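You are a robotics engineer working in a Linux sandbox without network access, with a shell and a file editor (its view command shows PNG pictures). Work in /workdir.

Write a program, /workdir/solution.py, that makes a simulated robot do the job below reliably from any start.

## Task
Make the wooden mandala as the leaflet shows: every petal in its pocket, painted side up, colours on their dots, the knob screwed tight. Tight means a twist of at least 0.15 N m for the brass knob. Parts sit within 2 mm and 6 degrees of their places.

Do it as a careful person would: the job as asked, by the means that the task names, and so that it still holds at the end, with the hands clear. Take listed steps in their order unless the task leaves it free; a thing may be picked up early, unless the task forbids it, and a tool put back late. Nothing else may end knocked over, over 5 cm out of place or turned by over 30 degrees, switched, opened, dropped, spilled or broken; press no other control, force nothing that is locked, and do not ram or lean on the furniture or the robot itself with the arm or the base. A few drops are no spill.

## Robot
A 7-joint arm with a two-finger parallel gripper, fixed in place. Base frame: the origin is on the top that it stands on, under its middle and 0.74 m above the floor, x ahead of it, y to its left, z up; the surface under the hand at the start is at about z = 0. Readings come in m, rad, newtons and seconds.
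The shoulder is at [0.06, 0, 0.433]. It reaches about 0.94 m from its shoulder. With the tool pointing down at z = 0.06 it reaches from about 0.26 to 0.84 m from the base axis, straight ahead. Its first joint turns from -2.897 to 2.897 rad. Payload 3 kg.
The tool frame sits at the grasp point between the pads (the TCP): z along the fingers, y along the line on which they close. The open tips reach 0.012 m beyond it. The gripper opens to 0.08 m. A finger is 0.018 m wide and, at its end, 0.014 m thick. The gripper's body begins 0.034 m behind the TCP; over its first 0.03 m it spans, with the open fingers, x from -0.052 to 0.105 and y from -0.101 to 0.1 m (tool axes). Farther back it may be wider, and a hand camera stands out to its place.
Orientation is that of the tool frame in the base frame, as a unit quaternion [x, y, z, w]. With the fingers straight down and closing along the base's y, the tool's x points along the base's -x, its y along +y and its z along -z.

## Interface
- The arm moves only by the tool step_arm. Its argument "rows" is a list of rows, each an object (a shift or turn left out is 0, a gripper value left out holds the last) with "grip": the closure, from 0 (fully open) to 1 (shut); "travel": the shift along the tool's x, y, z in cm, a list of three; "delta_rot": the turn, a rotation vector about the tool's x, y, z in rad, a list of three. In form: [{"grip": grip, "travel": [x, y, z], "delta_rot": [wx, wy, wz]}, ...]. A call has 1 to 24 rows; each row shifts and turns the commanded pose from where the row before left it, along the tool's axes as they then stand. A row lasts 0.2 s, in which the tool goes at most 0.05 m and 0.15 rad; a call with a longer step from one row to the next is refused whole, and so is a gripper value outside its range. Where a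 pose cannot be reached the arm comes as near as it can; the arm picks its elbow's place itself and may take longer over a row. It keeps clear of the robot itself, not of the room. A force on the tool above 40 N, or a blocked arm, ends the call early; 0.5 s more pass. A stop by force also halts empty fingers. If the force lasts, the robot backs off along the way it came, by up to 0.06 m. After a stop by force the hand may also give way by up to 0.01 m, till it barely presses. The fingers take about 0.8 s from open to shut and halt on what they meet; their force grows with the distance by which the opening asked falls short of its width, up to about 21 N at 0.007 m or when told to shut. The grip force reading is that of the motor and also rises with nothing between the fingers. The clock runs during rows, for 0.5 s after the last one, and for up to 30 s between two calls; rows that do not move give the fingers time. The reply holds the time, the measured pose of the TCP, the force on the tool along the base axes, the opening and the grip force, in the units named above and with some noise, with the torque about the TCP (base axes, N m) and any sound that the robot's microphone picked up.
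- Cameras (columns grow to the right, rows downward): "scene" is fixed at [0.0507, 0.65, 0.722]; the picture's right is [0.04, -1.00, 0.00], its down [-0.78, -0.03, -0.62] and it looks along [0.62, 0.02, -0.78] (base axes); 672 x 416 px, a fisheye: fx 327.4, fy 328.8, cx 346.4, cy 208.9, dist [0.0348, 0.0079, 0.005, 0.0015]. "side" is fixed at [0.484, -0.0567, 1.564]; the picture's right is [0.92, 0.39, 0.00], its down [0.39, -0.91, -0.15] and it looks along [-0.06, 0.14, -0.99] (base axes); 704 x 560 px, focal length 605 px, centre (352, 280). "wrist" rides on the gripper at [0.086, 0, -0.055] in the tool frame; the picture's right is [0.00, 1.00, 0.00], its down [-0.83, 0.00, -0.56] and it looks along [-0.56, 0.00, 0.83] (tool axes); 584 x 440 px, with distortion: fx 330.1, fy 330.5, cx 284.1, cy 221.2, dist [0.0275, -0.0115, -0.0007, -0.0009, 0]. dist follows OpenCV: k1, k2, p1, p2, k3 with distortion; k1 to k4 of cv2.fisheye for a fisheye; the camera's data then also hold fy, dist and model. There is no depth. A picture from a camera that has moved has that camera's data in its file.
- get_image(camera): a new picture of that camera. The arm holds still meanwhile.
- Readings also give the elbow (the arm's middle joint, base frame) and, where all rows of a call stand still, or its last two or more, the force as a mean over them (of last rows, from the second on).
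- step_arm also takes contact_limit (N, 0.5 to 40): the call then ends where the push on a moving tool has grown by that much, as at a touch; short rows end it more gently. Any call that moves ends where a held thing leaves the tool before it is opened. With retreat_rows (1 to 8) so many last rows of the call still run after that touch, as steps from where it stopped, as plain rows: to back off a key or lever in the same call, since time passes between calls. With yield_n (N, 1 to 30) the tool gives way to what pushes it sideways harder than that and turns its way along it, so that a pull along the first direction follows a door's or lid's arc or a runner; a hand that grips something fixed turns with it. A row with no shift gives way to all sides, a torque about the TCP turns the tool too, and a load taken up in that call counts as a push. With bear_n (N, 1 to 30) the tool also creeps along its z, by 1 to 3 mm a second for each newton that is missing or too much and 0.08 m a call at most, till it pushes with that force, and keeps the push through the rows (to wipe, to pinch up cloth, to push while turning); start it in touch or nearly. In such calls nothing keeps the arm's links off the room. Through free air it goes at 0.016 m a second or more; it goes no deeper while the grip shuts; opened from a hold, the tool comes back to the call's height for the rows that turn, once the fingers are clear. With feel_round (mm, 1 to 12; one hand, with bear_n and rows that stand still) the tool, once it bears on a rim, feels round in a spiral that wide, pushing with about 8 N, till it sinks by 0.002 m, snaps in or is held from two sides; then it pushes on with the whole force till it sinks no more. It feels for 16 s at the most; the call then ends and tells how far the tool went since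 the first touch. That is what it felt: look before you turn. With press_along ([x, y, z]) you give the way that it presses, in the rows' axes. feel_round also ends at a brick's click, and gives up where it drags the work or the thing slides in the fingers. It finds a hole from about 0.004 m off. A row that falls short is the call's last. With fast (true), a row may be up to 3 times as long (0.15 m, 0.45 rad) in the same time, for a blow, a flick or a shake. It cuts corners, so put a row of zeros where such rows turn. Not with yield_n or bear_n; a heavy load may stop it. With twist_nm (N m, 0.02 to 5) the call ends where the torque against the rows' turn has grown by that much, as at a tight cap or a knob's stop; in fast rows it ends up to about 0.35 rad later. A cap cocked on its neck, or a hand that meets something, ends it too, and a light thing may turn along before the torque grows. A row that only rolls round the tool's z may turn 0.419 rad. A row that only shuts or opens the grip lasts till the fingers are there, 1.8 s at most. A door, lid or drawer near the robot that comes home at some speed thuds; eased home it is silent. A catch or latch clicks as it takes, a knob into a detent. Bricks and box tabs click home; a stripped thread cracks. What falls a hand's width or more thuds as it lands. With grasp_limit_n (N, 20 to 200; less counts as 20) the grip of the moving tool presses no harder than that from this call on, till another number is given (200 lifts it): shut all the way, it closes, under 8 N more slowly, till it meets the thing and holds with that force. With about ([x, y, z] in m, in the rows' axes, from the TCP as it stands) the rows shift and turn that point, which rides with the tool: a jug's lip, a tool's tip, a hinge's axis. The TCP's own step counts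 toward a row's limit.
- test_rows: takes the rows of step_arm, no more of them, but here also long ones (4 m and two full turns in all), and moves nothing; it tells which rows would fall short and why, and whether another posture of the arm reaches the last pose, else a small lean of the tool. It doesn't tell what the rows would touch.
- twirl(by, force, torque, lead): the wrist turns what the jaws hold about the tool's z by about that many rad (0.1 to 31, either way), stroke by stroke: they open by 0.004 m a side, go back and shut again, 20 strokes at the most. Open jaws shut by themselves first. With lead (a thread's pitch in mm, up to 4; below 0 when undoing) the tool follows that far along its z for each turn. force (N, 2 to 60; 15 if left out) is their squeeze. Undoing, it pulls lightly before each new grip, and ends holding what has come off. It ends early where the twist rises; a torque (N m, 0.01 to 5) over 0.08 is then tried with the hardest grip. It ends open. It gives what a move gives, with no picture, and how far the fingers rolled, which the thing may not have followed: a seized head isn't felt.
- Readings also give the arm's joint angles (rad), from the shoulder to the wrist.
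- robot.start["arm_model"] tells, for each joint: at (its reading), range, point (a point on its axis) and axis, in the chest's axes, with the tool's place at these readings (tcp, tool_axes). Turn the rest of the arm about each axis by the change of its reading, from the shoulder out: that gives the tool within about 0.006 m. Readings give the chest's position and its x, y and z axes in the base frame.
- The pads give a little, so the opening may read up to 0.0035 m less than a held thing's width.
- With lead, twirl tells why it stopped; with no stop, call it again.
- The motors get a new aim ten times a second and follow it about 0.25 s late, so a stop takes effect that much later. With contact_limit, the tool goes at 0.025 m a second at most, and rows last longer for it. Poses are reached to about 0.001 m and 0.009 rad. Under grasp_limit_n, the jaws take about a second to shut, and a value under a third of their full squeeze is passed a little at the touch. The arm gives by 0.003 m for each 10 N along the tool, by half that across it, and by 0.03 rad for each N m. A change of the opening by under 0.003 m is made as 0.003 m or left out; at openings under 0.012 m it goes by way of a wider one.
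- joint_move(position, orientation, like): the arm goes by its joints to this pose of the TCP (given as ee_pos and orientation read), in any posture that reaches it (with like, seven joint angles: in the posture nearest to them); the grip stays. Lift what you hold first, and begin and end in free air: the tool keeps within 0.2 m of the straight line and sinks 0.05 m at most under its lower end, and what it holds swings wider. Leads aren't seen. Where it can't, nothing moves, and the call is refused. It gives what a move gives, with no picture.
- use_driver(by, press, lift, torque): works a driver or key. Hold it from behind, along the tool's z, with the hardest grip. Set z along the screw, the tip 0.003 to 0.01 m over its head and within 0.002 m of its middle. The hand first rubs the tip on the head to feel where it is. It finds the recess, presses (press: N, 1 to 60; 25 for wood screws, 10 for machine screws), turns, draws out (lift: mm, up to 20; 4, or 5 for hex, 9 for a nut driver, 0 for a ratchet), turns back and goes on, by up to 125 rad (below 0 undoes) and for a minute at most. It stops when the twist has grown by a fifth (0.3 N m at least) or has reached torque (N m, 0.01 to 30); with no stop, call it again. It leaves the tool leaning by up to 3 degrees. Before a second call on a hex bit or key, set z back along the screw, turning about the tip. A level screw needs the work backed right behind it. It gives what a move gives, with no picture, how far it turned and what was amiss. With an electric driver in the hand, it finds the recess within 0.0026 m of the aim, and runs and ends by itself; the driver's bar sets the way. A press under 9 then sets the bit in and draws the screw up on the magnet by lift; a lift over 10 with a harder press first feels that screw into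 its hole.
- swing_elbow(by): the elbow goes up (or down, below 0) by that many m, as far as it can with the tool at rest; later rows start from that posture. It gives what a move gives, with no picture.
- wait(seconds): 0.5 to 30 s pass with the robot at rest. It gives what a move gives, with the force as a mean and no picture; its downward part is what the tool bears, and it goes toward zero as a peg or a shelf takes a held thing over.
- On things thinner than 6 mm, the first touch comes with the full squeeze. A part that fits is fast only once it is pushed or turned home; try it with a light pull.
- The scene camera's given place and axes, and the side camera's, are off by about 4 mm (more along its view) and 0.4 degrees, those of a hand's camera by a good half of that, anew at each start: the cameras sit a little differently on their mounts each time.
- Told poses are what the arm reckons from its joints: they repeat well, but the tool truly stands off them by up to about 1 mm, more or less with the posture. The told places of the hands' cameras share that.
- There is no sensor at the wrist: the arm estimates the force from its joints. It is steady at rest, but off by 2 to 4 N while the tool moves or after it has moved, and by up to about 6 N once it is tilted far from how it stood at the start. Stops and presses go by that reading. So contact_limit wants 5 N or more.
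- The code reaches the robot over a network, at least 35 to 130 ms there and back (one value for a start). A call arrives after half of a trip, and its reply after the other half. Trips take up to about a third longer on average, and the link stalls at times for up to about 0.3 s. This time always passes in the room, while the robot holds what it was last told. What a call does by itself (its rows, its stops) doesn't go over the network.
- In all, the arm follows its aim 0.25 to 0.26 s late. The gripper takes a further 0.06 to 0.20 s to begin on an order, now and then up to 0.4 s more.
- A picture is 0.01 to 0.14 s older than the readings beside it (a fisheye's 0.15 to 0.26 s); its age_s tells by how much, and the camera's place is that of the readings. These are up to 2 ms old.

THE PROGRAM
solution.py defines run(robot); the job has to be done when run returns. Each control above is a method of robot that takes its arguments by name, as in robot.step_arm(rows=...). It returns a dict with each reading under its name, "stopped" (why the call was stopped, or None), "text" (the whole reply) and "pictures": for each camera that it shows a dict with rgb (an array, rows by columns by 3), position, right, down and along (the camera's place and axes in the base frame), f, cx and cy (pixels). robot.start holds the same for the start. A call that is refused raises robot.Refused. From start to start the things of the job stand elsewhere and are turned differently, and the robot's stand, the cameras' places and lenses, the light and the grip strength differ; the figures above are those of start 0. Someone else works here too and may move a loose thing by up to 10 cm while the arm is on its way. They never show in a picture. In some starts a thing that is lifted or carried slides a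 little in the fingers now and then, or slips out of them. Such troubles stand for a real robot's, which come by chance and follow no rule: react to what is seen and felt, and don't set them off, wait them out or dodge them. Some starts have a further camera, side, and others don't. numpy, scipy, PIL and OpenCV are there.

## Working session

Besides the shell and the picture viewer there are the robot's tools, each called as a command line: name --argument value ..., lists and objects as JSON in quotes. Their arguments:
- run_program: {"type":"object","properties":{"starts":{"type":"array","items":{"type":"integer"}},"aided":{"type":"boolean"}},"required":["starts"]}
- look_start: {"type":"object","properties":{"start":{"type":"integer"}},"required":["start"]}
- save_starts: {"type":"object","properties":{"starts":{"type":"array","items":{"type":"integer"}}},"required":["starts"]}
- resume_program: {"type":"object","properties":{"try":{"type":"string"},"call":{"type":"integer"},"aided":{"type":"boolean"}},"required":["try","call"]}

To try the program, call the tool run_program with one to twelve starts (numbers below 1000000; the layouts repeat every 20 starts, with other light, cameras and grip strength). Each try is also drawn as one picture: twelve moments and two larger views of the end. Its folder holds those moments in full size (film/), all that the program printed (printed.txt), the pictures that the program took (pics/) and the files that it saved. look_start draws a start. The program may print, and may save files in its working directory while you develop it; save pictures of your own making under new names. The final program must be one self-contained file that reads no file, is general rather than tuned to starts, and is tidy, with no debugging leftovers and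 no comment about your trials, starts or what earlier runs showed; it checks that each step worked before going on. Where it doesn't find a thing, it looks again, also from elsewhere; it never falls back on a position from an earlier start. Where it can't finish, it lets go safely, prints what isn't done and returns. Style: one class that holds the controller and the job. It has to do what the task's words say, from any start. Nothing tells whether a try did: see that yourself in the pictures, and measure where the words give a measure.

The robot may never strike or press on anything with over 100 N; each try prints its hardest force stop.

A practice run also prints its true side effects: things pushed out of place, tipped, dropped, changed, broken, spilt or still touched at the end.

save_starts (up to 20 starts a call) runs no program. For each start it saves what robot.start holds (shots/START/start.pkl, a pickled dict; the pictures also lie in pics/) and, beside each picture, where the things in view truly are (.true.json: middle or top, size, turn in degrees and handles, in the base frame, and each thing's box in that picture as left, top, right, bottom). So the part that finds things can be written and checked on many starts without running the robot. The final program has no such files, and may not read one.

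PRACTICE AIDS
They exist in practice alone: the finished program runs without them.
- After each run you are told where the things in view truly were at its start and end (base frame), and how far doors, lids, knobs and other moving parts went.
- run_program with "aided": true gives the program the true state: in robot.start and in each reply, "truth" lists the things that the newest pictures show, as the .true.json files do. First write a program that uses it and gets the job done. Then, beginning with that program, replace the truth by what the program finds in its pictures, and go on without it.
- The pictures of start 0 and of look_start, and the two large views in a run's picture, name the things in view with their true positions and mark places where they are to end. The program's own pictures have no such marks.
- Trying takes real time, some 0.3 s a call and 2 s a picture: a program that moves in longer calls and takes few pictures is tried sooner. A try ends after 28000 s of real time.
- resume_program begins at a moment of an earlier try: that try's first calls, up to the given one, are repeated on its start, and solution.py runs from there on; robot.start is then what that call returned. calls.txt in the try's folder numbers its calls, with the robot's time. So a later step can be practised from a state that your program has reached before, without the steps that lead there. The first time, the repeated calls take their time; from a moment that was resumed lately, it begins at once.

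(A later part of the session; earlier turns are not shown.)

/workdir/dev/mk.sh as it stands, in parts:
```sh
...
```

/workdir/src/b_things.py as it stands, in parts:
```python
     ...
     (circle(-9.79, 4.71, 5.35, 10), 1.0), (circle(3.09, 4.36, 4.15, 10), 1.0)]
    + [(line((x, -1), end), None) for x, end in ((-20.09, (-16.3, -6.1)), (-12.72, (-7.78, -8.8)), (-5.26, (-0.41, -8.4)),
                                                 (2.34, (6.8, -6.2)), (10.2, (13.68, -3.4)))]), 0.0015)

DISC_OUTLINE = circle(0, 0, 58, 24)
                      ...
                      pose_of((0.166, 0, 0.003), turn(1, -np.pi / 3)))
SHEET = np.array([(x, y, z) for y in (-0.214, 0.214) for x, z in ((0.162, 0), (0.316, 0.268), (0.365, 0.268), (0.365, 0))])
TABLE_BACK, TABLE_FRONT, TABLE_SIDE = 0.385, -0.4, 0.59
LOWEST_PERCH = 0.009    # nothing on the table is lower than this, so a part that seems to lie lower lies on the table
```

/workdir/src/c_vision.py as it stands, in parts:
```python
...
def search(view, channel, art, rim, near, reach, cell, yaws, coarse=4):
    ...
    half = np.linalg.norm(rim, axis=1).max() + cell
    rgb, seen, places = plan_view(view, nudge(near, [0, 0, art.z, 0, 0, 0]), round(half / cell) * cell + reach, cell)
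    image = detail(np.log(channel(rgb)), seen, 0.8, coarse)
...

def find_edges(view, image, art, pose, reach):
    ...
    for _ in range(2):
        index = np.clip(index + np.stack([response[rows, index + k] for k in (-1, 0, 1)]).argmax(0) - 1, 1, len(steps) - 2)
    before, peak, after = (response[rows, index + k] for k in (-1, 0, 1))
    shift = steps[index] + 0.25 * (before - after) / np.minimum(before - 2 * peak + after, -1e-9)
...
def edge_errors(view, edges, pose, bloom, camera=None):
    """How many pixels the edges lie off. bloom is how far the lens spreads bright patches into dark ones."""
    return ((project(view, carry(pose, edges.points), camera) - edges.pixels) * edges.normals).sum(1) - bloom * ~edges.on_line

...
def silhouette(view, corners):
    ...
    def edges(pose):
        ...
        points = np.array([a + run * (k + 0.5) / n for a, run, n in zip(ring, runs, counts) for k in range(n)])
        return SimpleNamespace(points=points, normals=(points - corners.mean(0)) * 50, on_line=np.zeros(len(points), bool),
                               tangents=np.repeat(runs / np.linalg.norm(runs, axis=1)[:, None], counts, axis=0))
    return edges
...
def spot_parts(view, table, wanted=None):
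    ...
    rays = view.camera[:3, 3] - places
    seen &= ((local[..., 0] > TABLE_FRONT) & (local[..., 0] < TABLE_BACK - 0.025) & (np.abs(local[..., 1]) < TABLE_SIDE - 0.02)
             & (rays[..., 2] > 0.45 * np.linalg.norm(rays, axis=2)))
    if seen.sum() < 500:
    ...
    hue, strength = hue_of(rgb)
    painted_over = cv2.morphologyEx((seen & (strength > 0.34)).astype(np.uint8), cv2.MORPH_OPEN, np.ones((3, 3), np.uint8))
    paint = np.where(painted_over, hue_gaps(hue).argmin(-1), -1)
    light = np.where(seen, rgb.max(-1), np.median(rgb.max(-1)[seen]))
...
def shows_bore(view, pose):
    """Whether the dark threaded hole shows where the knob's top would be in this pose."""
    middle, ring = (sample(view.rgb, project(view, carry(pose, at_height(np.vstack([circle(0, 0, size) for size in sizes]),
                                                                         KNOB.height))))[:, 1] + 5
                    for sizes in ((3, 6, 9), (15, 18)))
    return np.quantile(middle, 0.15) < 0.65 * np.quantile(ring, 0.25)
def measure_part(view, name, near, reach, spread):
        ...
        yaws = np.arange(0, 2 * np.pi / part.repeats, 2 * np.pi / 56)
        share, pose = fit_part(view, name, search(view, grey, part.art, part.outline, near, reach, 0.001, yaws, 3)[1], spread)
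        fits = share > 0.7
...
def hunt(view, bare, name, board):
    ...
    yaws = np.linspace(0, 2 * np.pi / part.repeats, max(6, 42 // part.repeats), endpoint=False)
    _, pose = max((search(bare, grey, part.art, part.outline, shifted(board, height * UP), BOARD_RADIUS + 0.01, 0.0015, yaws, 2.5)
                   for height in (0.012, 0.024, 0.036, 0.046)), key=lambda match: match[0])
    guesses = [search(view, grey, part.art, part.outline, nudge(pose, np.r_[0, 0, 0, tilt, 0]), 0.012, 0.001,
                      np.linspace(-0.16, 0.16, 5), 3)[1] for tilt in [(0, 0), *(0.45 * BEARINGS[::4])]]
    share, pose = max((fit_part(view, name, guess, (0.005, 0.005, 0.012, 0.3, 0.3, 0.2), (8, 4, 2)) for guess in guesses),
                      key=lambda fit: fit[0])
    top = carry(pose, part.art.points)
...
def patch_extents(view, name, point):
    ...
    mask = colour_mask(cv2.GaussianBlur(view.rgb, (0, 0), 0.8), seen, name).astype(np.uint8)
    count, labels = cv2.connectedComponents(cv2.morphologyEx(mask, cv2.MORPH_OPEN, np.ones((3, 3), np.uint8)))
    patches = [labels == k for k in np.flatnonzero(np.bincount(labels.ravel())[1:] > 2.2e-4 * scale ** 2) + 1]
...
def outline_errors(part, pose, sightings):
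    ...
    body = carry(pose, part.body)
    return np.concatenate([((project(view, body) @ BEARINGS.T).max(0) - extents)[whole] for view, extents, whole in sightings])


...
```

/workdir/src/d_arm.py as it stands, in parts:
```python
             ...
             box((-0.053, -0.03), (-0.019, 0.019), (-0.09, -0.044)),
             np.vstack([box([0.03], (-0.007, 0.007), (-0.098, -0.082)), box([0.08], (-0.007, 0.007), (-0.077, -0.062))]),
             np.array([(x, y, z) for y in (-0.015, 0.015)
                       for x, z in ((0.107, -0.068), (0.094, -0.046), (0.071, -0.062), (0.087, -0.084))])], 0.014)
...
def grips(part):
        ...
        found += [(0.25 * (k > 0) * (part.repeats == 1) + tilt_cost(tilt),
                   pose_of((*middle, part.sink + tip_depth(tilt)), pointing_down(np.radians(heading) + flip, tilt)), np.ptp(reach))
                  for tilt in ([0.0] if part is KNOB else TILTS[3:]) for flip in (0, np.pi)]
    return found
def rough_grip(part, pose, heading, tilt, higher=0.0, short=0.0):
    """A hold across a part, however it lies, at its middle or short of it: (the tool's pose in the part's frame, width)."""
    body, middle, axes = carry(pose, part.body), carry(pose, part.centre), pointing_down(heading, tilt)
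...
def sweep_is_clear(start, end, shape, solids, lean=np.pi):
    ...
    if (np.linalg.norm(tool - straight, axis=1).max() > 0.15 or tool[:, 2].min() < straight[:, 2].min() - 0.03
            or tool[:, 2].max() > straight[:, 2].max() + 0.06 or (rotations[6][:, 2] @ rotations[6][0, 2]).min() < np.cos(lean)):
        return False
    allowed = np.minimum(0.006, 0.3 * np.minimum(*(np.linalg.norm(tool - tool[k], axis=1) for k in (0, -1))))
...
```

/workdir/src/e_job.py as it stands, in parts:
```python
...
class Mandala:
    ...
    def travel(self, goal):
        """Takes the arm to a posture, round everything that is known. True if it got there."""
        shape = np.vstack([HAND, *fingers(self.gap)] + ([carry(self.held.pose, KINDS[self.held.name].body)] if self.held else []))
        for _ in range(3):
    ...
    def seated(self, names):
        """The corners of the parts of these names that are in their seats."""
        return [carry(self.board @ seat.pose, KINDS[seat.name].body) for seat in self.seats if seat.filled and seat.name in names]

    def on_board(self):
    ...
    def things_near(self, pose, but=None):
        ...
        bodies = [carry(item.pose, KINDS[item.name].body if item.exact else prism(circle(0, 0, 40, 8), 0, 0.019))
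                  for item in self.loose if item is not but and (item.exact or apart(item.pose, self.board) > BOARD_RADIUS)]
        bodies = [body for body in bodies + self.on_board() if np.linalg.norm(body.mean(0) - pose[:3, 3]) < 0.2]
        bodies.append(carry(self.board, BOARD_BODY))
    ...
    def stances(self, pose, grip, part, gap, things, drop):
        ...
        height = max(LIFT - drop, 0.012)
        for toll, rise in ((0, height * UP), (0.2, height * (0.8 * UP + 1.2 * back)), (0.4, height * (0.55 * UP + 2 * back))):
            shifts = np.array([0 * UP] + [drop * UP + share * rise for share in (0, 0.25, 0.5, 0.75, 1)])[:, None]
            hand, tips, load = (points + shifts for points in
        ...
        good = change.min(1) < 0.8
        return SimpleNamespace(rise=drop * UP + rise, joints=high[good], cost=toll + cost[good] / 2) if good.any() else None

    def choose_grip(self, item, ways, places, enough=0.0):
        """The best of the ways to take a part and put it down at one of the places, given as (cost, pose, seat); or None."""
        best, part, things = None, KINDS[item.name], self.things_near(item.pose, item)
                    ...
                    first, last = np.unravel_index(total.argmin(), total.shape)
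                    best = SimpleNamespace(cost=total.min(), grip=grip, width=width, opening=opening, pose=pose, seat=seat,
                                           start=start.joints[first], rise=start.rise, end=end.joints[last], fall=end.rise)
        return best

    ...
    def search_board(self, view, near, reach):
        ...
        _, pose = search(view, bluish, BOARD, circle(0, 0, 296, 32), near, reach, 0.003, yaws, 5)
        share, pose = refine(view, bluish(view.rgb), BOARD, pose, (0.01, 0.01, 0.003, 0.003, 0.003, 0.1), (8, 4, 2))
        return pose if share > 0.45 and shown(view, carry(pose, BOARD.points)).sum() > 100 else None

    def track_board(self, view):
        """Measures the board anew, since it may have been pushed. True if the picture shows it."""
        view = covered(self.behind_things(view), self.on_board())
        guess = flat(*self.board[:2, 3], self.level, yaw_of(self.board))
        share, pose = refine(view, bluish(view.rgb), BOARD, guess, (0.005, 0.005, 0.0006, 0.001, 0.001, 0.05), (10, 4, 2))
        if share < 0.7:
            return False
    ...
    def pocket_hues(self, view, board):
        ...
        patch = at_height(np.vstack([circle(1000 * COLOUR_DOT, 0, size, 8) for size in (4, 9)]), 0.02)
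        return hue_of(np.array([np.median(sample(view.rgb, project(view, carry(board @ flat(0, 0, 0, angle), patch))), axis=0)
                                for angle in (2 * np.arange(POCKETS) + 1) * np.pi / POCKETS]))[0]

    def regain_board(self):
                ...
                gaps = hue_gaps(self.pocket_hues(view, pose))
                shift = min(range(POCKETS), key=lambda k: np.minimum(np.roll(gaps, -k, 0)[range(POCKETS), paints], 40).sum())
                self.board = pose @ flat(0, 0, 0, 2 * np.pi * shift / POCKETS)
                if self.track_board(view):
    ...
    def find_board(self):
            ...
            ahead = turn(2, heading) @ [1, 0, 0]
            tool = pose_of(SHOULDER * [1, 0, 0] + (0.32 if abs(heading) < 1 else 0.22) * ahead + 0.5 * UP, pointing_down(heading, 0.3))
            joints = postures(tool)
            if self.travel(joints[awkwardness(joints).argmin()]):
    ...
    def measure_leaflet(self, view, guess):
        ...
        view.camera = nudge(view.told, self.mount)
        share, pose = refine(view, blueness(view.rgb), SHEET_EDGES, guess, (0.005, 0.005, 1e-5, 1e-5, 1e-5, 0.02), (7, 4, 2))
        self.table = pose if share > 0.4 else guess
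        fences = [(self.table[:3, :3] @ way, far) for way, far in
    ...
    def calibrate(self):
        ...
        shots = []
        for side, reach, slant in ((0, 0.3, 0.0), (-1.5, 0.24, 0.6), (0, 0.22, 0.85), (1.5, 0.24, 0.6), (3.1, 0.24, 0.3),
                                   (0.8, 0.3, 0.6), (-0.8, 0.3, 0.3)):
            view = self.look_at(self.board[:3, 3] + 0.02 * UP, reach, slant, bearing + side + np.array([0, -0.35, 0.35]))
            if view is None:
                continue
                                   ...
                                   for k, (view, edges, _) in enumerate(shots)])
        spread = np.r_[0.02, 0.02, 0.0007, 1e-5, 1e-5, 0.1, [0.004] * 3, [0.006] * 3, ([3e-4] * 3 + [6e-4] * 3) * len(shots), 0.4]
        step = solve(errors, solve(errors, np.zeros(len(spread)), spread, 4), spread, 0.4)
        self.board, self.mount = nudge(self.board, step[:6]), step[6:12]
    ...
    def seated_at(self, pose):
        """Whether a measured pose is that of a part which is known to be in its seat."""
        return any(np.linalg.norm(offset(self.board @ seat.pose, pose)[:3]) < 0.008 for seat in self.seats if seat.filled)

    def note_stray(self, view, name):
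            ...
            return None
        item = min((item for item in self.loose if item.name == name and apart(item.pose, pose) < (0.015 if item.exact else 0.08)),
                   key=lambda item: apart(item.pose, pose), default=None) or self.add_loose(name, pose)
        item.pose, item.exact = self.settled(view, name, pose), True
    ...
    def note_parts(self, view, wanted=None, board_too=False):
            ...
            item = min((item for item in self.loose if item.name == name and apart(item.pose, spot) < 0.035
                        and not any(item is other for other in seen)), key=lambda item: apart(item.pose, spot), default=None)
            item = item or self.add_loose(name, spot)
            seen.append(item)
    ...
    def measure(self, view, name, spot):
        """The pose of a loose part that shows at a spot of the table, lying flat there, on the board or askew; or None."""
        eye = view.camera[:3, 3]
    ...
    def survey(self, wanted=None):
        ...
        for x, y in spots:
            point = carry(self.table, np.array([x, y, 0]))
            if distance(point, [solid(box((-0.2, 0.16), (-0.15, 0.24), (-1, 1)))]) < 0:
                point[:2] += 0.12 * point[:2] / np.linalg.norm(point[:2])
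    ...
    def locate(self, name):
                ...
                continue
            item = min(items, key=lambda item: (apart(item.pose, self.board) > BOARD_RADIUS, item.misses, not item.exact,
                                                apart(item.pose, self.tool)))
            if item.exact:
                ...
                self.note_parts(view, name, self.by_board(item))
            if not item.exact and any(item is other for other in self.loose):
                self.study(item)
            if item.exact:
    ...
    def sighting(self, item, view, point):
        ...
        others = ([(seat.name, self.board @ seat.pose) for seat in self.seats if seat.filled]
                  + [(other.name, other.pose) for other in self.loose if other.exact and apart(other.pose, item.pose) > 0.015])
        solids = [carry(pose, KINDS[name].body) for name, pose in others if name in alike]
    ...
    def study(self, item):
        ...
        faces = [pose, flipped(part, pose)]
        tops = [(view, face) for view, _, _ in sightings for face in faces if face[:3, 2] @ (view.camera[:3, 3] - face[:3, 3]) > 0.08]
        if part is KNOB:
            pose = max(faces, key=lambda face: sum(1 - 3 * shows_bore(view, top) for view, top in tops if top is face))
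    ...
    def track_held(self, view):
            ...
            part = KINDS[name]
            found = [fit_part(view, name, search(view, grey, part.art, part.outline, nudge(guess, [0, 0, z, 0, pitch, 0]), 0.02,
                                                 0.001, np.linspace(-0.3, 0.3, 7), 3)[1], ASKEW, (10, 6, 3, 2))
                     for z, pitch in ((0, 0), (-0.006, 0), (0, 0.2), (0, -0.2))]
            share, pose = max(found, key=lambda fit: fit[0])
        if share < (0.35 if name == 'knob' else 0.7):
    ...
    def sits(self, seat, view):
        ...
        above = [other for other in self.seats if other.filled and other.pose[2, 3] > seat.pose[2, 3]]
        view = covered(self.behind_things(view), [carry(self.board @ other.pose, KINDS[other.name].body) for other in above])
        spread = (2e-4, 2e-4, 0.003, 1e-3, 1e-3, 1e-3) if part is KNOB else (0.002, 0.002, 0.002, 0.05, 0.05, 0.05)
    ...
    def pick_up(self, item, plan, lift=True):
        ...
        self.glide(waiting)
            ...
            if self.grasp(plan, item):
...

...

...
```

```bash
cd /workdir; cp solution.py /tmp/before.py; python - <<'E'
import re
def rep(f,pairs):
    p=f'/workdir/src/{f}'; s=open(p).read()
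    for a,b in pairs:
        assert s.count(a)==1,(f,a,s.count(a))
        s=s.replace(a,b)
    open(p,'w').write(s)
rep('b_things.py',[
("""    + [(line((x, -1), end), None) for x, end in ((-20.09, (-16.3, -6.1)), (-12.72, (-7.78, -8.8)), (-5.26, (-0.41, -8.4)),
                                                 (2.34, (6.8, -6.2)), (10.2, (13.68, -3.4)))]), 0.0015)""",
"""    + [(line((x, -1), end), None)
       for x, end in ((-20.09, (-16.3, -6.1)), (-12.72, (-7.78, -8.8)), (-5.26, (-0.41, -8.4)), (2.34, (6.8, -6.2)),
                      (10.2, (13.68, -3.4)))]), 0.0015)"""),
("for y in (-0.214, 0.214) for x, z in ((0.162","for y in (-0.214, 0.214)\n                  for x, z in ((0.162"),
])
rep('c_vision.py',[
("for k in (-1, 0, 1)]).argmax(0) - 1, 1, len(steps) - 2)","for k in (-1, 0, 1)]).argmax(0) - 1,\n                        1, len(steps) - 2)"),
("    return ((project(view, carry(pose, edges.points), camera) - edges.pixels) * edges.normals).sum(1) - bloom * ~edges.on_line",
 "    return (((project(view, carry(pose, edges.points), camera) - edges.pixels) * edges.normals).sum(1)\n            - bloom * ~edges.on_line)"),
("normals=(points - corners.mean(0)) * 50, on_line=np.zeros","normals=(points - corners.mean(0)) * 50,\n                               on_line=np.zeros"),
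("""(local[..., 0] < TABLE_BACK - 0.025) & (np.abs(local[..., 1]) < TABLE_SIDE - 0.02)
             & (rays""","""(local[..., 0] < TABLE_BACK - 0.025)
             & (np.abs(local[..., 1]) < TABLE_SIDE - 0.02) & (rays"""),
("(strength > 0.34)).astype(np.uint8), cv2.MORPH_OPEN, np.ones","(strength > 0.34)).astype(np.uint8), cv2.MORPH_OPEN,\n                                    np.ones"),
("""    middle, ring = (sample(view.rgb, project(view, carry(pose, at_height(np.vstack([circle(0, 0, size) for size in sizes]),
                                                                         KNOB.height))))[:, 1] + 5
                    for sizes in ((3, 6, 9), (15, 18)))""",
"""    patches = [at_height(np.vstack([circle(0, 0, size) for size in sizes]), KNOB.height)
               for sizes in ((3, 6, 9), (15, 18))]
    middle, ring = (sample(view.rgb, project(view, carry(pose, patch)))[:, 1] + 5 for patch in patches)"""),
("        share, pose = fit_part(view, name, search(view, grey, part.art, part.outline, near, reach, 0.001, yaws, 3)[1], spread)",
 "        _, guess = search(view, grey, part.art, part.outline, near, reach, 0.001, yaws, 3)\n        share, pose = fit_part(view, name, guess, spread)"),
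("""    _, pose = max((search(bare, grey, part.art, part.outline, shifted(board, height * UP), BOARD_RADIUS + 0.01, 0.0015, yaws, 2.5)
                   for height in""","""    _, pose = max((search(bare, grey, part.art, part.outline, shifted(board, height * UP), BOARD_RADIUS + 0.01, 0.0015,
                          yaws, 2.5) for height in"""),
("""(8, 4, 2)) for guess in guesses),
                      key=lambda fit: fit[0])""","""(8, 4, 2))
                       for guess in guesses), key=lambda fit: fit[0])"""),
(".max(0) - extents)[whole] for view, extents",".max(0) - extents)[whole]\n                           for view, extents"),
("    rgb, seen, places = plan_view(view, nudge(near,","    rgb, seen, _ = plan_view(view, nudge(near,"),
("    count, labels = cv2.connected","    _, labels = cv2.connected"),
])
rep('d_arm.py',[
("(-0.098, -0.082)), box([0.08]","(-0.098, -0.082)),\n                        box([0.08]"),
("pointing_down(np.radians(heading) + flip, tilt)), np.ptp(reach))","pointing_down(np.radians(heading) + flip, tilt)),\n                   np.ptp(reach))"),
('''    """A hold across a part, however it lies, at its middle or short of it: (the tool's pose in the part's frame, width)."""''',
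 '''    """A hold across a part, however it lies, at its middle or short of it.

    Gives the tool's pose in the part's frame, and the width."""'''),
("straight[:, 2].max() + 0.06 or (rotations","straight[:, 2].max() + 0.06\n            or (rotations"),
])
rep('e_job.py',[
("        shape = np.vstack([HAND, *fingers(self.gap)] + ([carry(self.held.pose, KINDS[self.held.name].body)] if self.held else []))",
 "        load = [carry(self.held.pose, KINDS[self.held.name].body)] if self.held else []\n        shape = np.vstack([HAND, *fingers(self.gap), *load])"),
("KINDS[seat.name].body) for seat in self.seats if seat.filled and seat.name in names]","KINDS[seat.name].body)\n                for seat in self.seats if seat.filled and seat.name in names]"),
("                  for item in self.loose if item is not but and (item.exact","                  for item in self.loose\n                  if item is not but and (item.exact"),
("(0.8 * UP + 1.2 * back)), (0.4,","(0.8 * UP + 1.2 * back)),\n                           (0.4,"),
("        return SimpleNamespace(rise=drop * UP + rise, joints=high[good], cost=toll + cost[good] / 2) if good.any() else None",
 "        if not good.any():\n            return None\n        return SimpleNamespace(rise=drop * UP + rise, joints=high[good], cost=toll + cost[good] / 2)"),
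('''        """The best of the ways to take a part and put it down at one of the places, given as (cost, pose, seat); or None."""''',
 '''        """The best of the ways to take a part and put it down at one of the places (cost, pose, seat); or None."""'''),
("""opening=opening, pose=pose, seat=seat,
                                           start=start.joints[first], rise=start.rise, end=end.joints[last], fall=end.rise)""",
"""opening=opening, pose=pose,
                                           seat=seat, start=start.joints[first], rise=start.rise,
                                           end=end.joints[last], fall=end.rise)"""),
("(0.005, 0.005, 0.0006, 0.001, 0.001, 0.05), (10, 4, 2))","(0.005, 0.005, 0.0006, 0.001, 0.001, 0.05),\n                             (10, 4, 2))"),
("""        return hue_of(np.array([np.median(sample(view.rgb, project(view, carry(board @ flat(0, 0, 0, angle), patch))), axis=0)
                                for angle in (2 * np.arange(POCKETS) + 1) * np.pi / POCKETS]))[0]""",
"""        colours = [np.median(sample(view.rgb, project(view, carry(board @ flat(0, 0, 0, angle), patch))), axis=0)
                   for angle in (2 * np.arange(POCKETS) + 1) * np.pi / POCKETS]
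        return hue_of(np.array(colours))[0]"""),
("shift = min(range(POCKETS), key=lambda k:","shift = min(range(POCKETS),\n                            key=lambda k:"),
("* ahead + 0.5 * UP, pointing_down(heading, 0.3))","* ahead + 0.5 * UP,\n                           pointing_down(heading, 0.3))"),
("(0.005, 0.005, 1e-5, 1e-5, 1e-5, 0.02), (7, 4, 2))","(0.005, 0.005, 1e-5, 1e-5, 1e-5, 0.02),\n                             (7, 4, 2))"),
("""(1.5, 0.24, 0.6), (3.1, 0.24, 0.3),
                                   (0.8,""","""(1.5, 0.24, 0.6),
                                   (3.1, 0.24, 0.3), (0.8,"""),
("reach, slant, bearing + side + np.array","reach, slant,\n                                bearing + side + np.array"),
("[0.006] * 3, ([3e-4] * 3","[0.006] * 3,\n                       ([3e-4] * 3"),
("pose)[:3]) < 0.008 for seat in self.seats if seat.filled)","pose)[:3]) < 0.008\n                   for seat in self.seats if seat.filled)"),
("item = min((item for item in self.loose if item.name == name and apart(item.pose, pose) < (0.015","item = min((item for item in self.loose\n                    if item.name == name and apart(item.pose, pose) < (0.015"),
("for other in seen)), key=lambda item: apart(item.pose, spot), default=None)","for other in seen)),\n                       key=lambda item: apart(item.pose, spot), default=None)"),
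('''"""The pose of a loose part that shows at a spot of the table, lying flat there, on the board or askew; or None."""''',
 '''"""The pose of a loose part that shows at a spot of the table: flat there, on the board or askew; or None."""'''),
("""BOARD_RADIUS, item.misses, not item.exact,
                                                apart(""","""BOARD_RADIUS, item.misses,
                                                not item.exact, apart("""),
("for other in self.loose if other.exact and apart(other.pose, item.pose) > 0.015])","for other in self.loose\n                     if other.exact and apart(other.pose, item.pose) > 0.015])"),
("for face in faces if face[:3, 2] @","for face in faces\n                if face[:3, 2] @"),
("""            found = [fit_part(view, name, search(view, grey, part.art, part.outline, nudge(guess, [0, 0, z, 0, pitch, 0]), 0.02,
                                                 0.001, np.linspace(-0.3, 0.3, 7), 3)[1], ASKEW, (10, 6, 3, 2))
                     for z, pitch in ((0, 0), (-0.006, 0), (0, 0.2), (0, -0.2))]
            share, pose = max(found, key=lambda fit: fit[0])""",
"""            guesses = [search(view, grey, part.art, part.outline, nudge(guess, [0, 0, z, 0, pitch, 0]), 0.02, 0.001,
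                              np.linspace(-0.3, 0.3, 7), 3)[1] for z, pitch in ((0, 0), (-0.006, 0), (0, 0.2), (0, -0.2))]
            share, pose = max((fit_part(view, name, guess, ASKEW, (10, 6, 3, 2)) for guess in guesses),
                              key=lambda fit: fit[0])""".replace("3)[1] for z, pitch","3)[1]\n                       for z, pitch")),
("view = covered(self.behind_things(view), [carry(self.board @ other.pose","view = covered(self.behind_things(view),\n                       [carry(self.board @ other.pose"),
("        if self.feel_to(shifted(tool, 0.003 * UP)) and self.feel_to(tool) or np.linalg.norm(offset(self.tool, tool)[:3]) < 0.002:",
 "        arrived = self.feel_to(shifted(tool, 0.003 * UP)) and self.feel_to(tool)\n        if arrived or np.linalg.norm(offset(self.tool, tool)[:3]) < 0.002:"),
("np.array([x, y, 0])) for x in np.arange(-0.3, 0.1, 0.04)","np.array([x, y, 0]))\n                  for x in np.arange(-0.3, 0.1, 0.04)"),
("[:2]) < 0.68 and distance(place","[:2]) < 0.68\n                  and distance(place"),
("for item in self.loose)), key=lambda place: apart(place, near))","for item in self.loose)),\n                      key=lambda place: apart(place, near))"),
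("k * np.pi / 4) for k in range(8 if tumbled","k * np.pi / 4)\n                     for k in range(8 if tumbled"),
("for other in self.loose if other.exact or other is item or","for other in self.loose\n                      if other.exact or other is item or"),
("        rests = low < self.level + 0.004 and (abs(lean - np.pi / 2) < 0.25 or lean > (2.3 if item.name == 'knob' else 3.0))\n        plan = rests and self.plan_roll(item)",
 "        square = abs(lean - np.pi / 2) < 0.25 or lean > (2.3 if item.name == 'knob' else 3.0)\n        plan = low < self.level + 0.004 and square and self.plan_roll(item)"),
("""self.gap + 0.0045, self.things_near(pose),
                               entry""","""self.gap + 0.0045,
                               self.things_near(pose), entry"""),
])
E
dev/mk.sh final; awk 'length>120 {print FILENAME":"FNR": "length": "$0}' src/[a-e]_*.py; python - <<'E'
import ast,difflib
a,b=(ast.unparse(ast.parse(open(p).read())).split('\n') for p in ('/tmp/before.py','/workdir/solution.py'))
for l in difflib.unified_diff(a,b,n=0,lineterm=''):
    if not l.startswith('@@'): print(l[:230])
E
```

```text
1864 ../solution.py
--- 
+++ 
-    rgb, seen, places = plan_view(view, nudge(near, [0, 0, art.z, 0, 0, 0]), round(half / cell) * cell + reach, cell)
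+    rgb, seen, _ = plan_view(view, nudge(near, [0, 0, art.z, 0, 0, 0]), round(half / cell) * cell + reach, cell)
-    middle, ring = (sample(view.rgb, project(view, carry(pose, at_height(np.vstack([circle(0, 0, size) for size in sizes]), KNOB.height))))[:, 1] + 5 for sizes in ((3, 6, 9), (15, 18)))
+    patches = [at_height(np.vstack([circle(0, 0, size) for size in sizes]), KNOB.height) for sizes in ((3, 6, 9), (15, 18))]
+    middle, ring = (sample(view.rgb, project(view, carry(pose, patch)))[:, 1] + 5 for patch in patches)
-        share, pose = fit_part(view, name, search(view, grey, part.art, part.outline, near, reach, 0.001, yaws, 3)[1], spread)
+        _, guess = search(view, grey, part.art, part.outline, near, reach, 0.001, yaws, 3)
+        share, pose = fit_part(view, name, guess, spread)
-    count, labels = cv2.connectedComponents(cv2.morphologyEx(mask, cv2.MORPH_OPEN, np.ones((3, 3), np.uint8)))
+    _, labels = cv2.connectedComponents(cv2.morphologyEx(mask, cv2.MORPH_OPEN, np.ones((3, 3), np.uint8)))
-    """A hold across a part, however it lies, at its middle or short of it: (the tool's pose in the part's frame, width)."""
+    """A hold across a part, however it lies, at its middle or short of it.
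+
+    Gives the tool's pose in the part's frame, and the width."""
-        shape = np.vstack([HAND, *fingers(self.gap)] + ([carry(self.held.pose, KINDS[self.held.name].body)] if self.held else []))
+        load = [carry(self.held.pose, KINDS[self.held.name].body)] if self.held else []
+        shape = np.vstack([HAND, *fingers(self.gap), *load])
-        return SimpleNamespace(rise=drop * UP + rise, joints=high[good], cost=toll + cost[good] / 2) if good.any() else None
+        if not good.any():
+            return None
+        return SimpleNamespace(rise=drop * UP + rise, joints=high[good], cost=toll + cost[good] / 2)
-        """The best of the ways to take a part and put it down at one of the places, given as (cost, pose, seat); or None."""
+        """The best of the ways to take a part and put it down at one of the places (cost, pose, seat); or None."""
-        return hue_of(np.array([np.median(sample(view.rgb, project(view, carry(board @ flat(0, 0, 0, angle), patch))), axis=0) for angle in (2 * np.arange(POCKETS) + 1) * np.pi / POCKETS]))[0]
+        colours = [np.median(sample(view.rgb, project(view, carry(board @ flat(0, 0, 0, angle), patch))), axis=0) for angle in (2 * np.arange(POCKETS) + 1) * np.pi / POCKETS]
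+        return hue_of(np.array(colours))[0]
-        """The pose of a loose part that shows at a spot of the table, lying flat there, on the board or askew; or None."""
+        """The pose of a loose part that shows at a spot of the table: flat there, on the board or askew; or None."""
-            found = [fit_part(view, name, search(view, grey, part.art, part.outline, nudge(guess, [0, 0, z, 0, pitch, 0]), 0.02, 0.001, np.linspace(-0.3, 0.3, 7), 3)[1], ASKEW, (10, 6, 3, 2)) for z, pitch in ((0, 0), (-0.006, 0),
-            share, pose = max(found, key=lambda fit: fit[0])
+            guesses = [search(view, grey, part.art, part.outline, nudge(guess, [0, 0, z, 0, pitch, 0]), 0.02, 0.001, np.linspace(-0.3, 0.3, 7), 3)[1] for z, pitch in ((0, 0), (-0.006, 0), (0, 0.2), (0, -0.2))]
+            share, pose = max((fit_part(view, name, guess, ASKEW, (10, 6, 3, 2)) for guess in guesses), key=lambda fit: fit[0])
-        if self.feel_to(shifted(tool, 0.003 * UP)) and self.feel_to(tool) or np.linalg.norm(offset(self.tool, tool)[:3]) < 0.002:
+        arrived = self.feel_to(shifted(tool, 0.003 * UP)) and self.feel_to(tool)
+        if arrived or np.linalg.norm(offset(self.tool, tool)[:3]) < 0.002:
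-        rests = low < self.level + 0.004 and (abs(lean - np.pi / 2) < 0.25 or lean > (2.3 if item.name == 'knob' else 3.0))
-        plan = rests and self.plan_roll(item)
+        square = abs(lean - np.pi / 2) < 0.25 or lean > (2.3 if item.name == 'knob' else 3.0)
+        plan = low < self.level + 0.004 and square and self.plan_roll(item)
```

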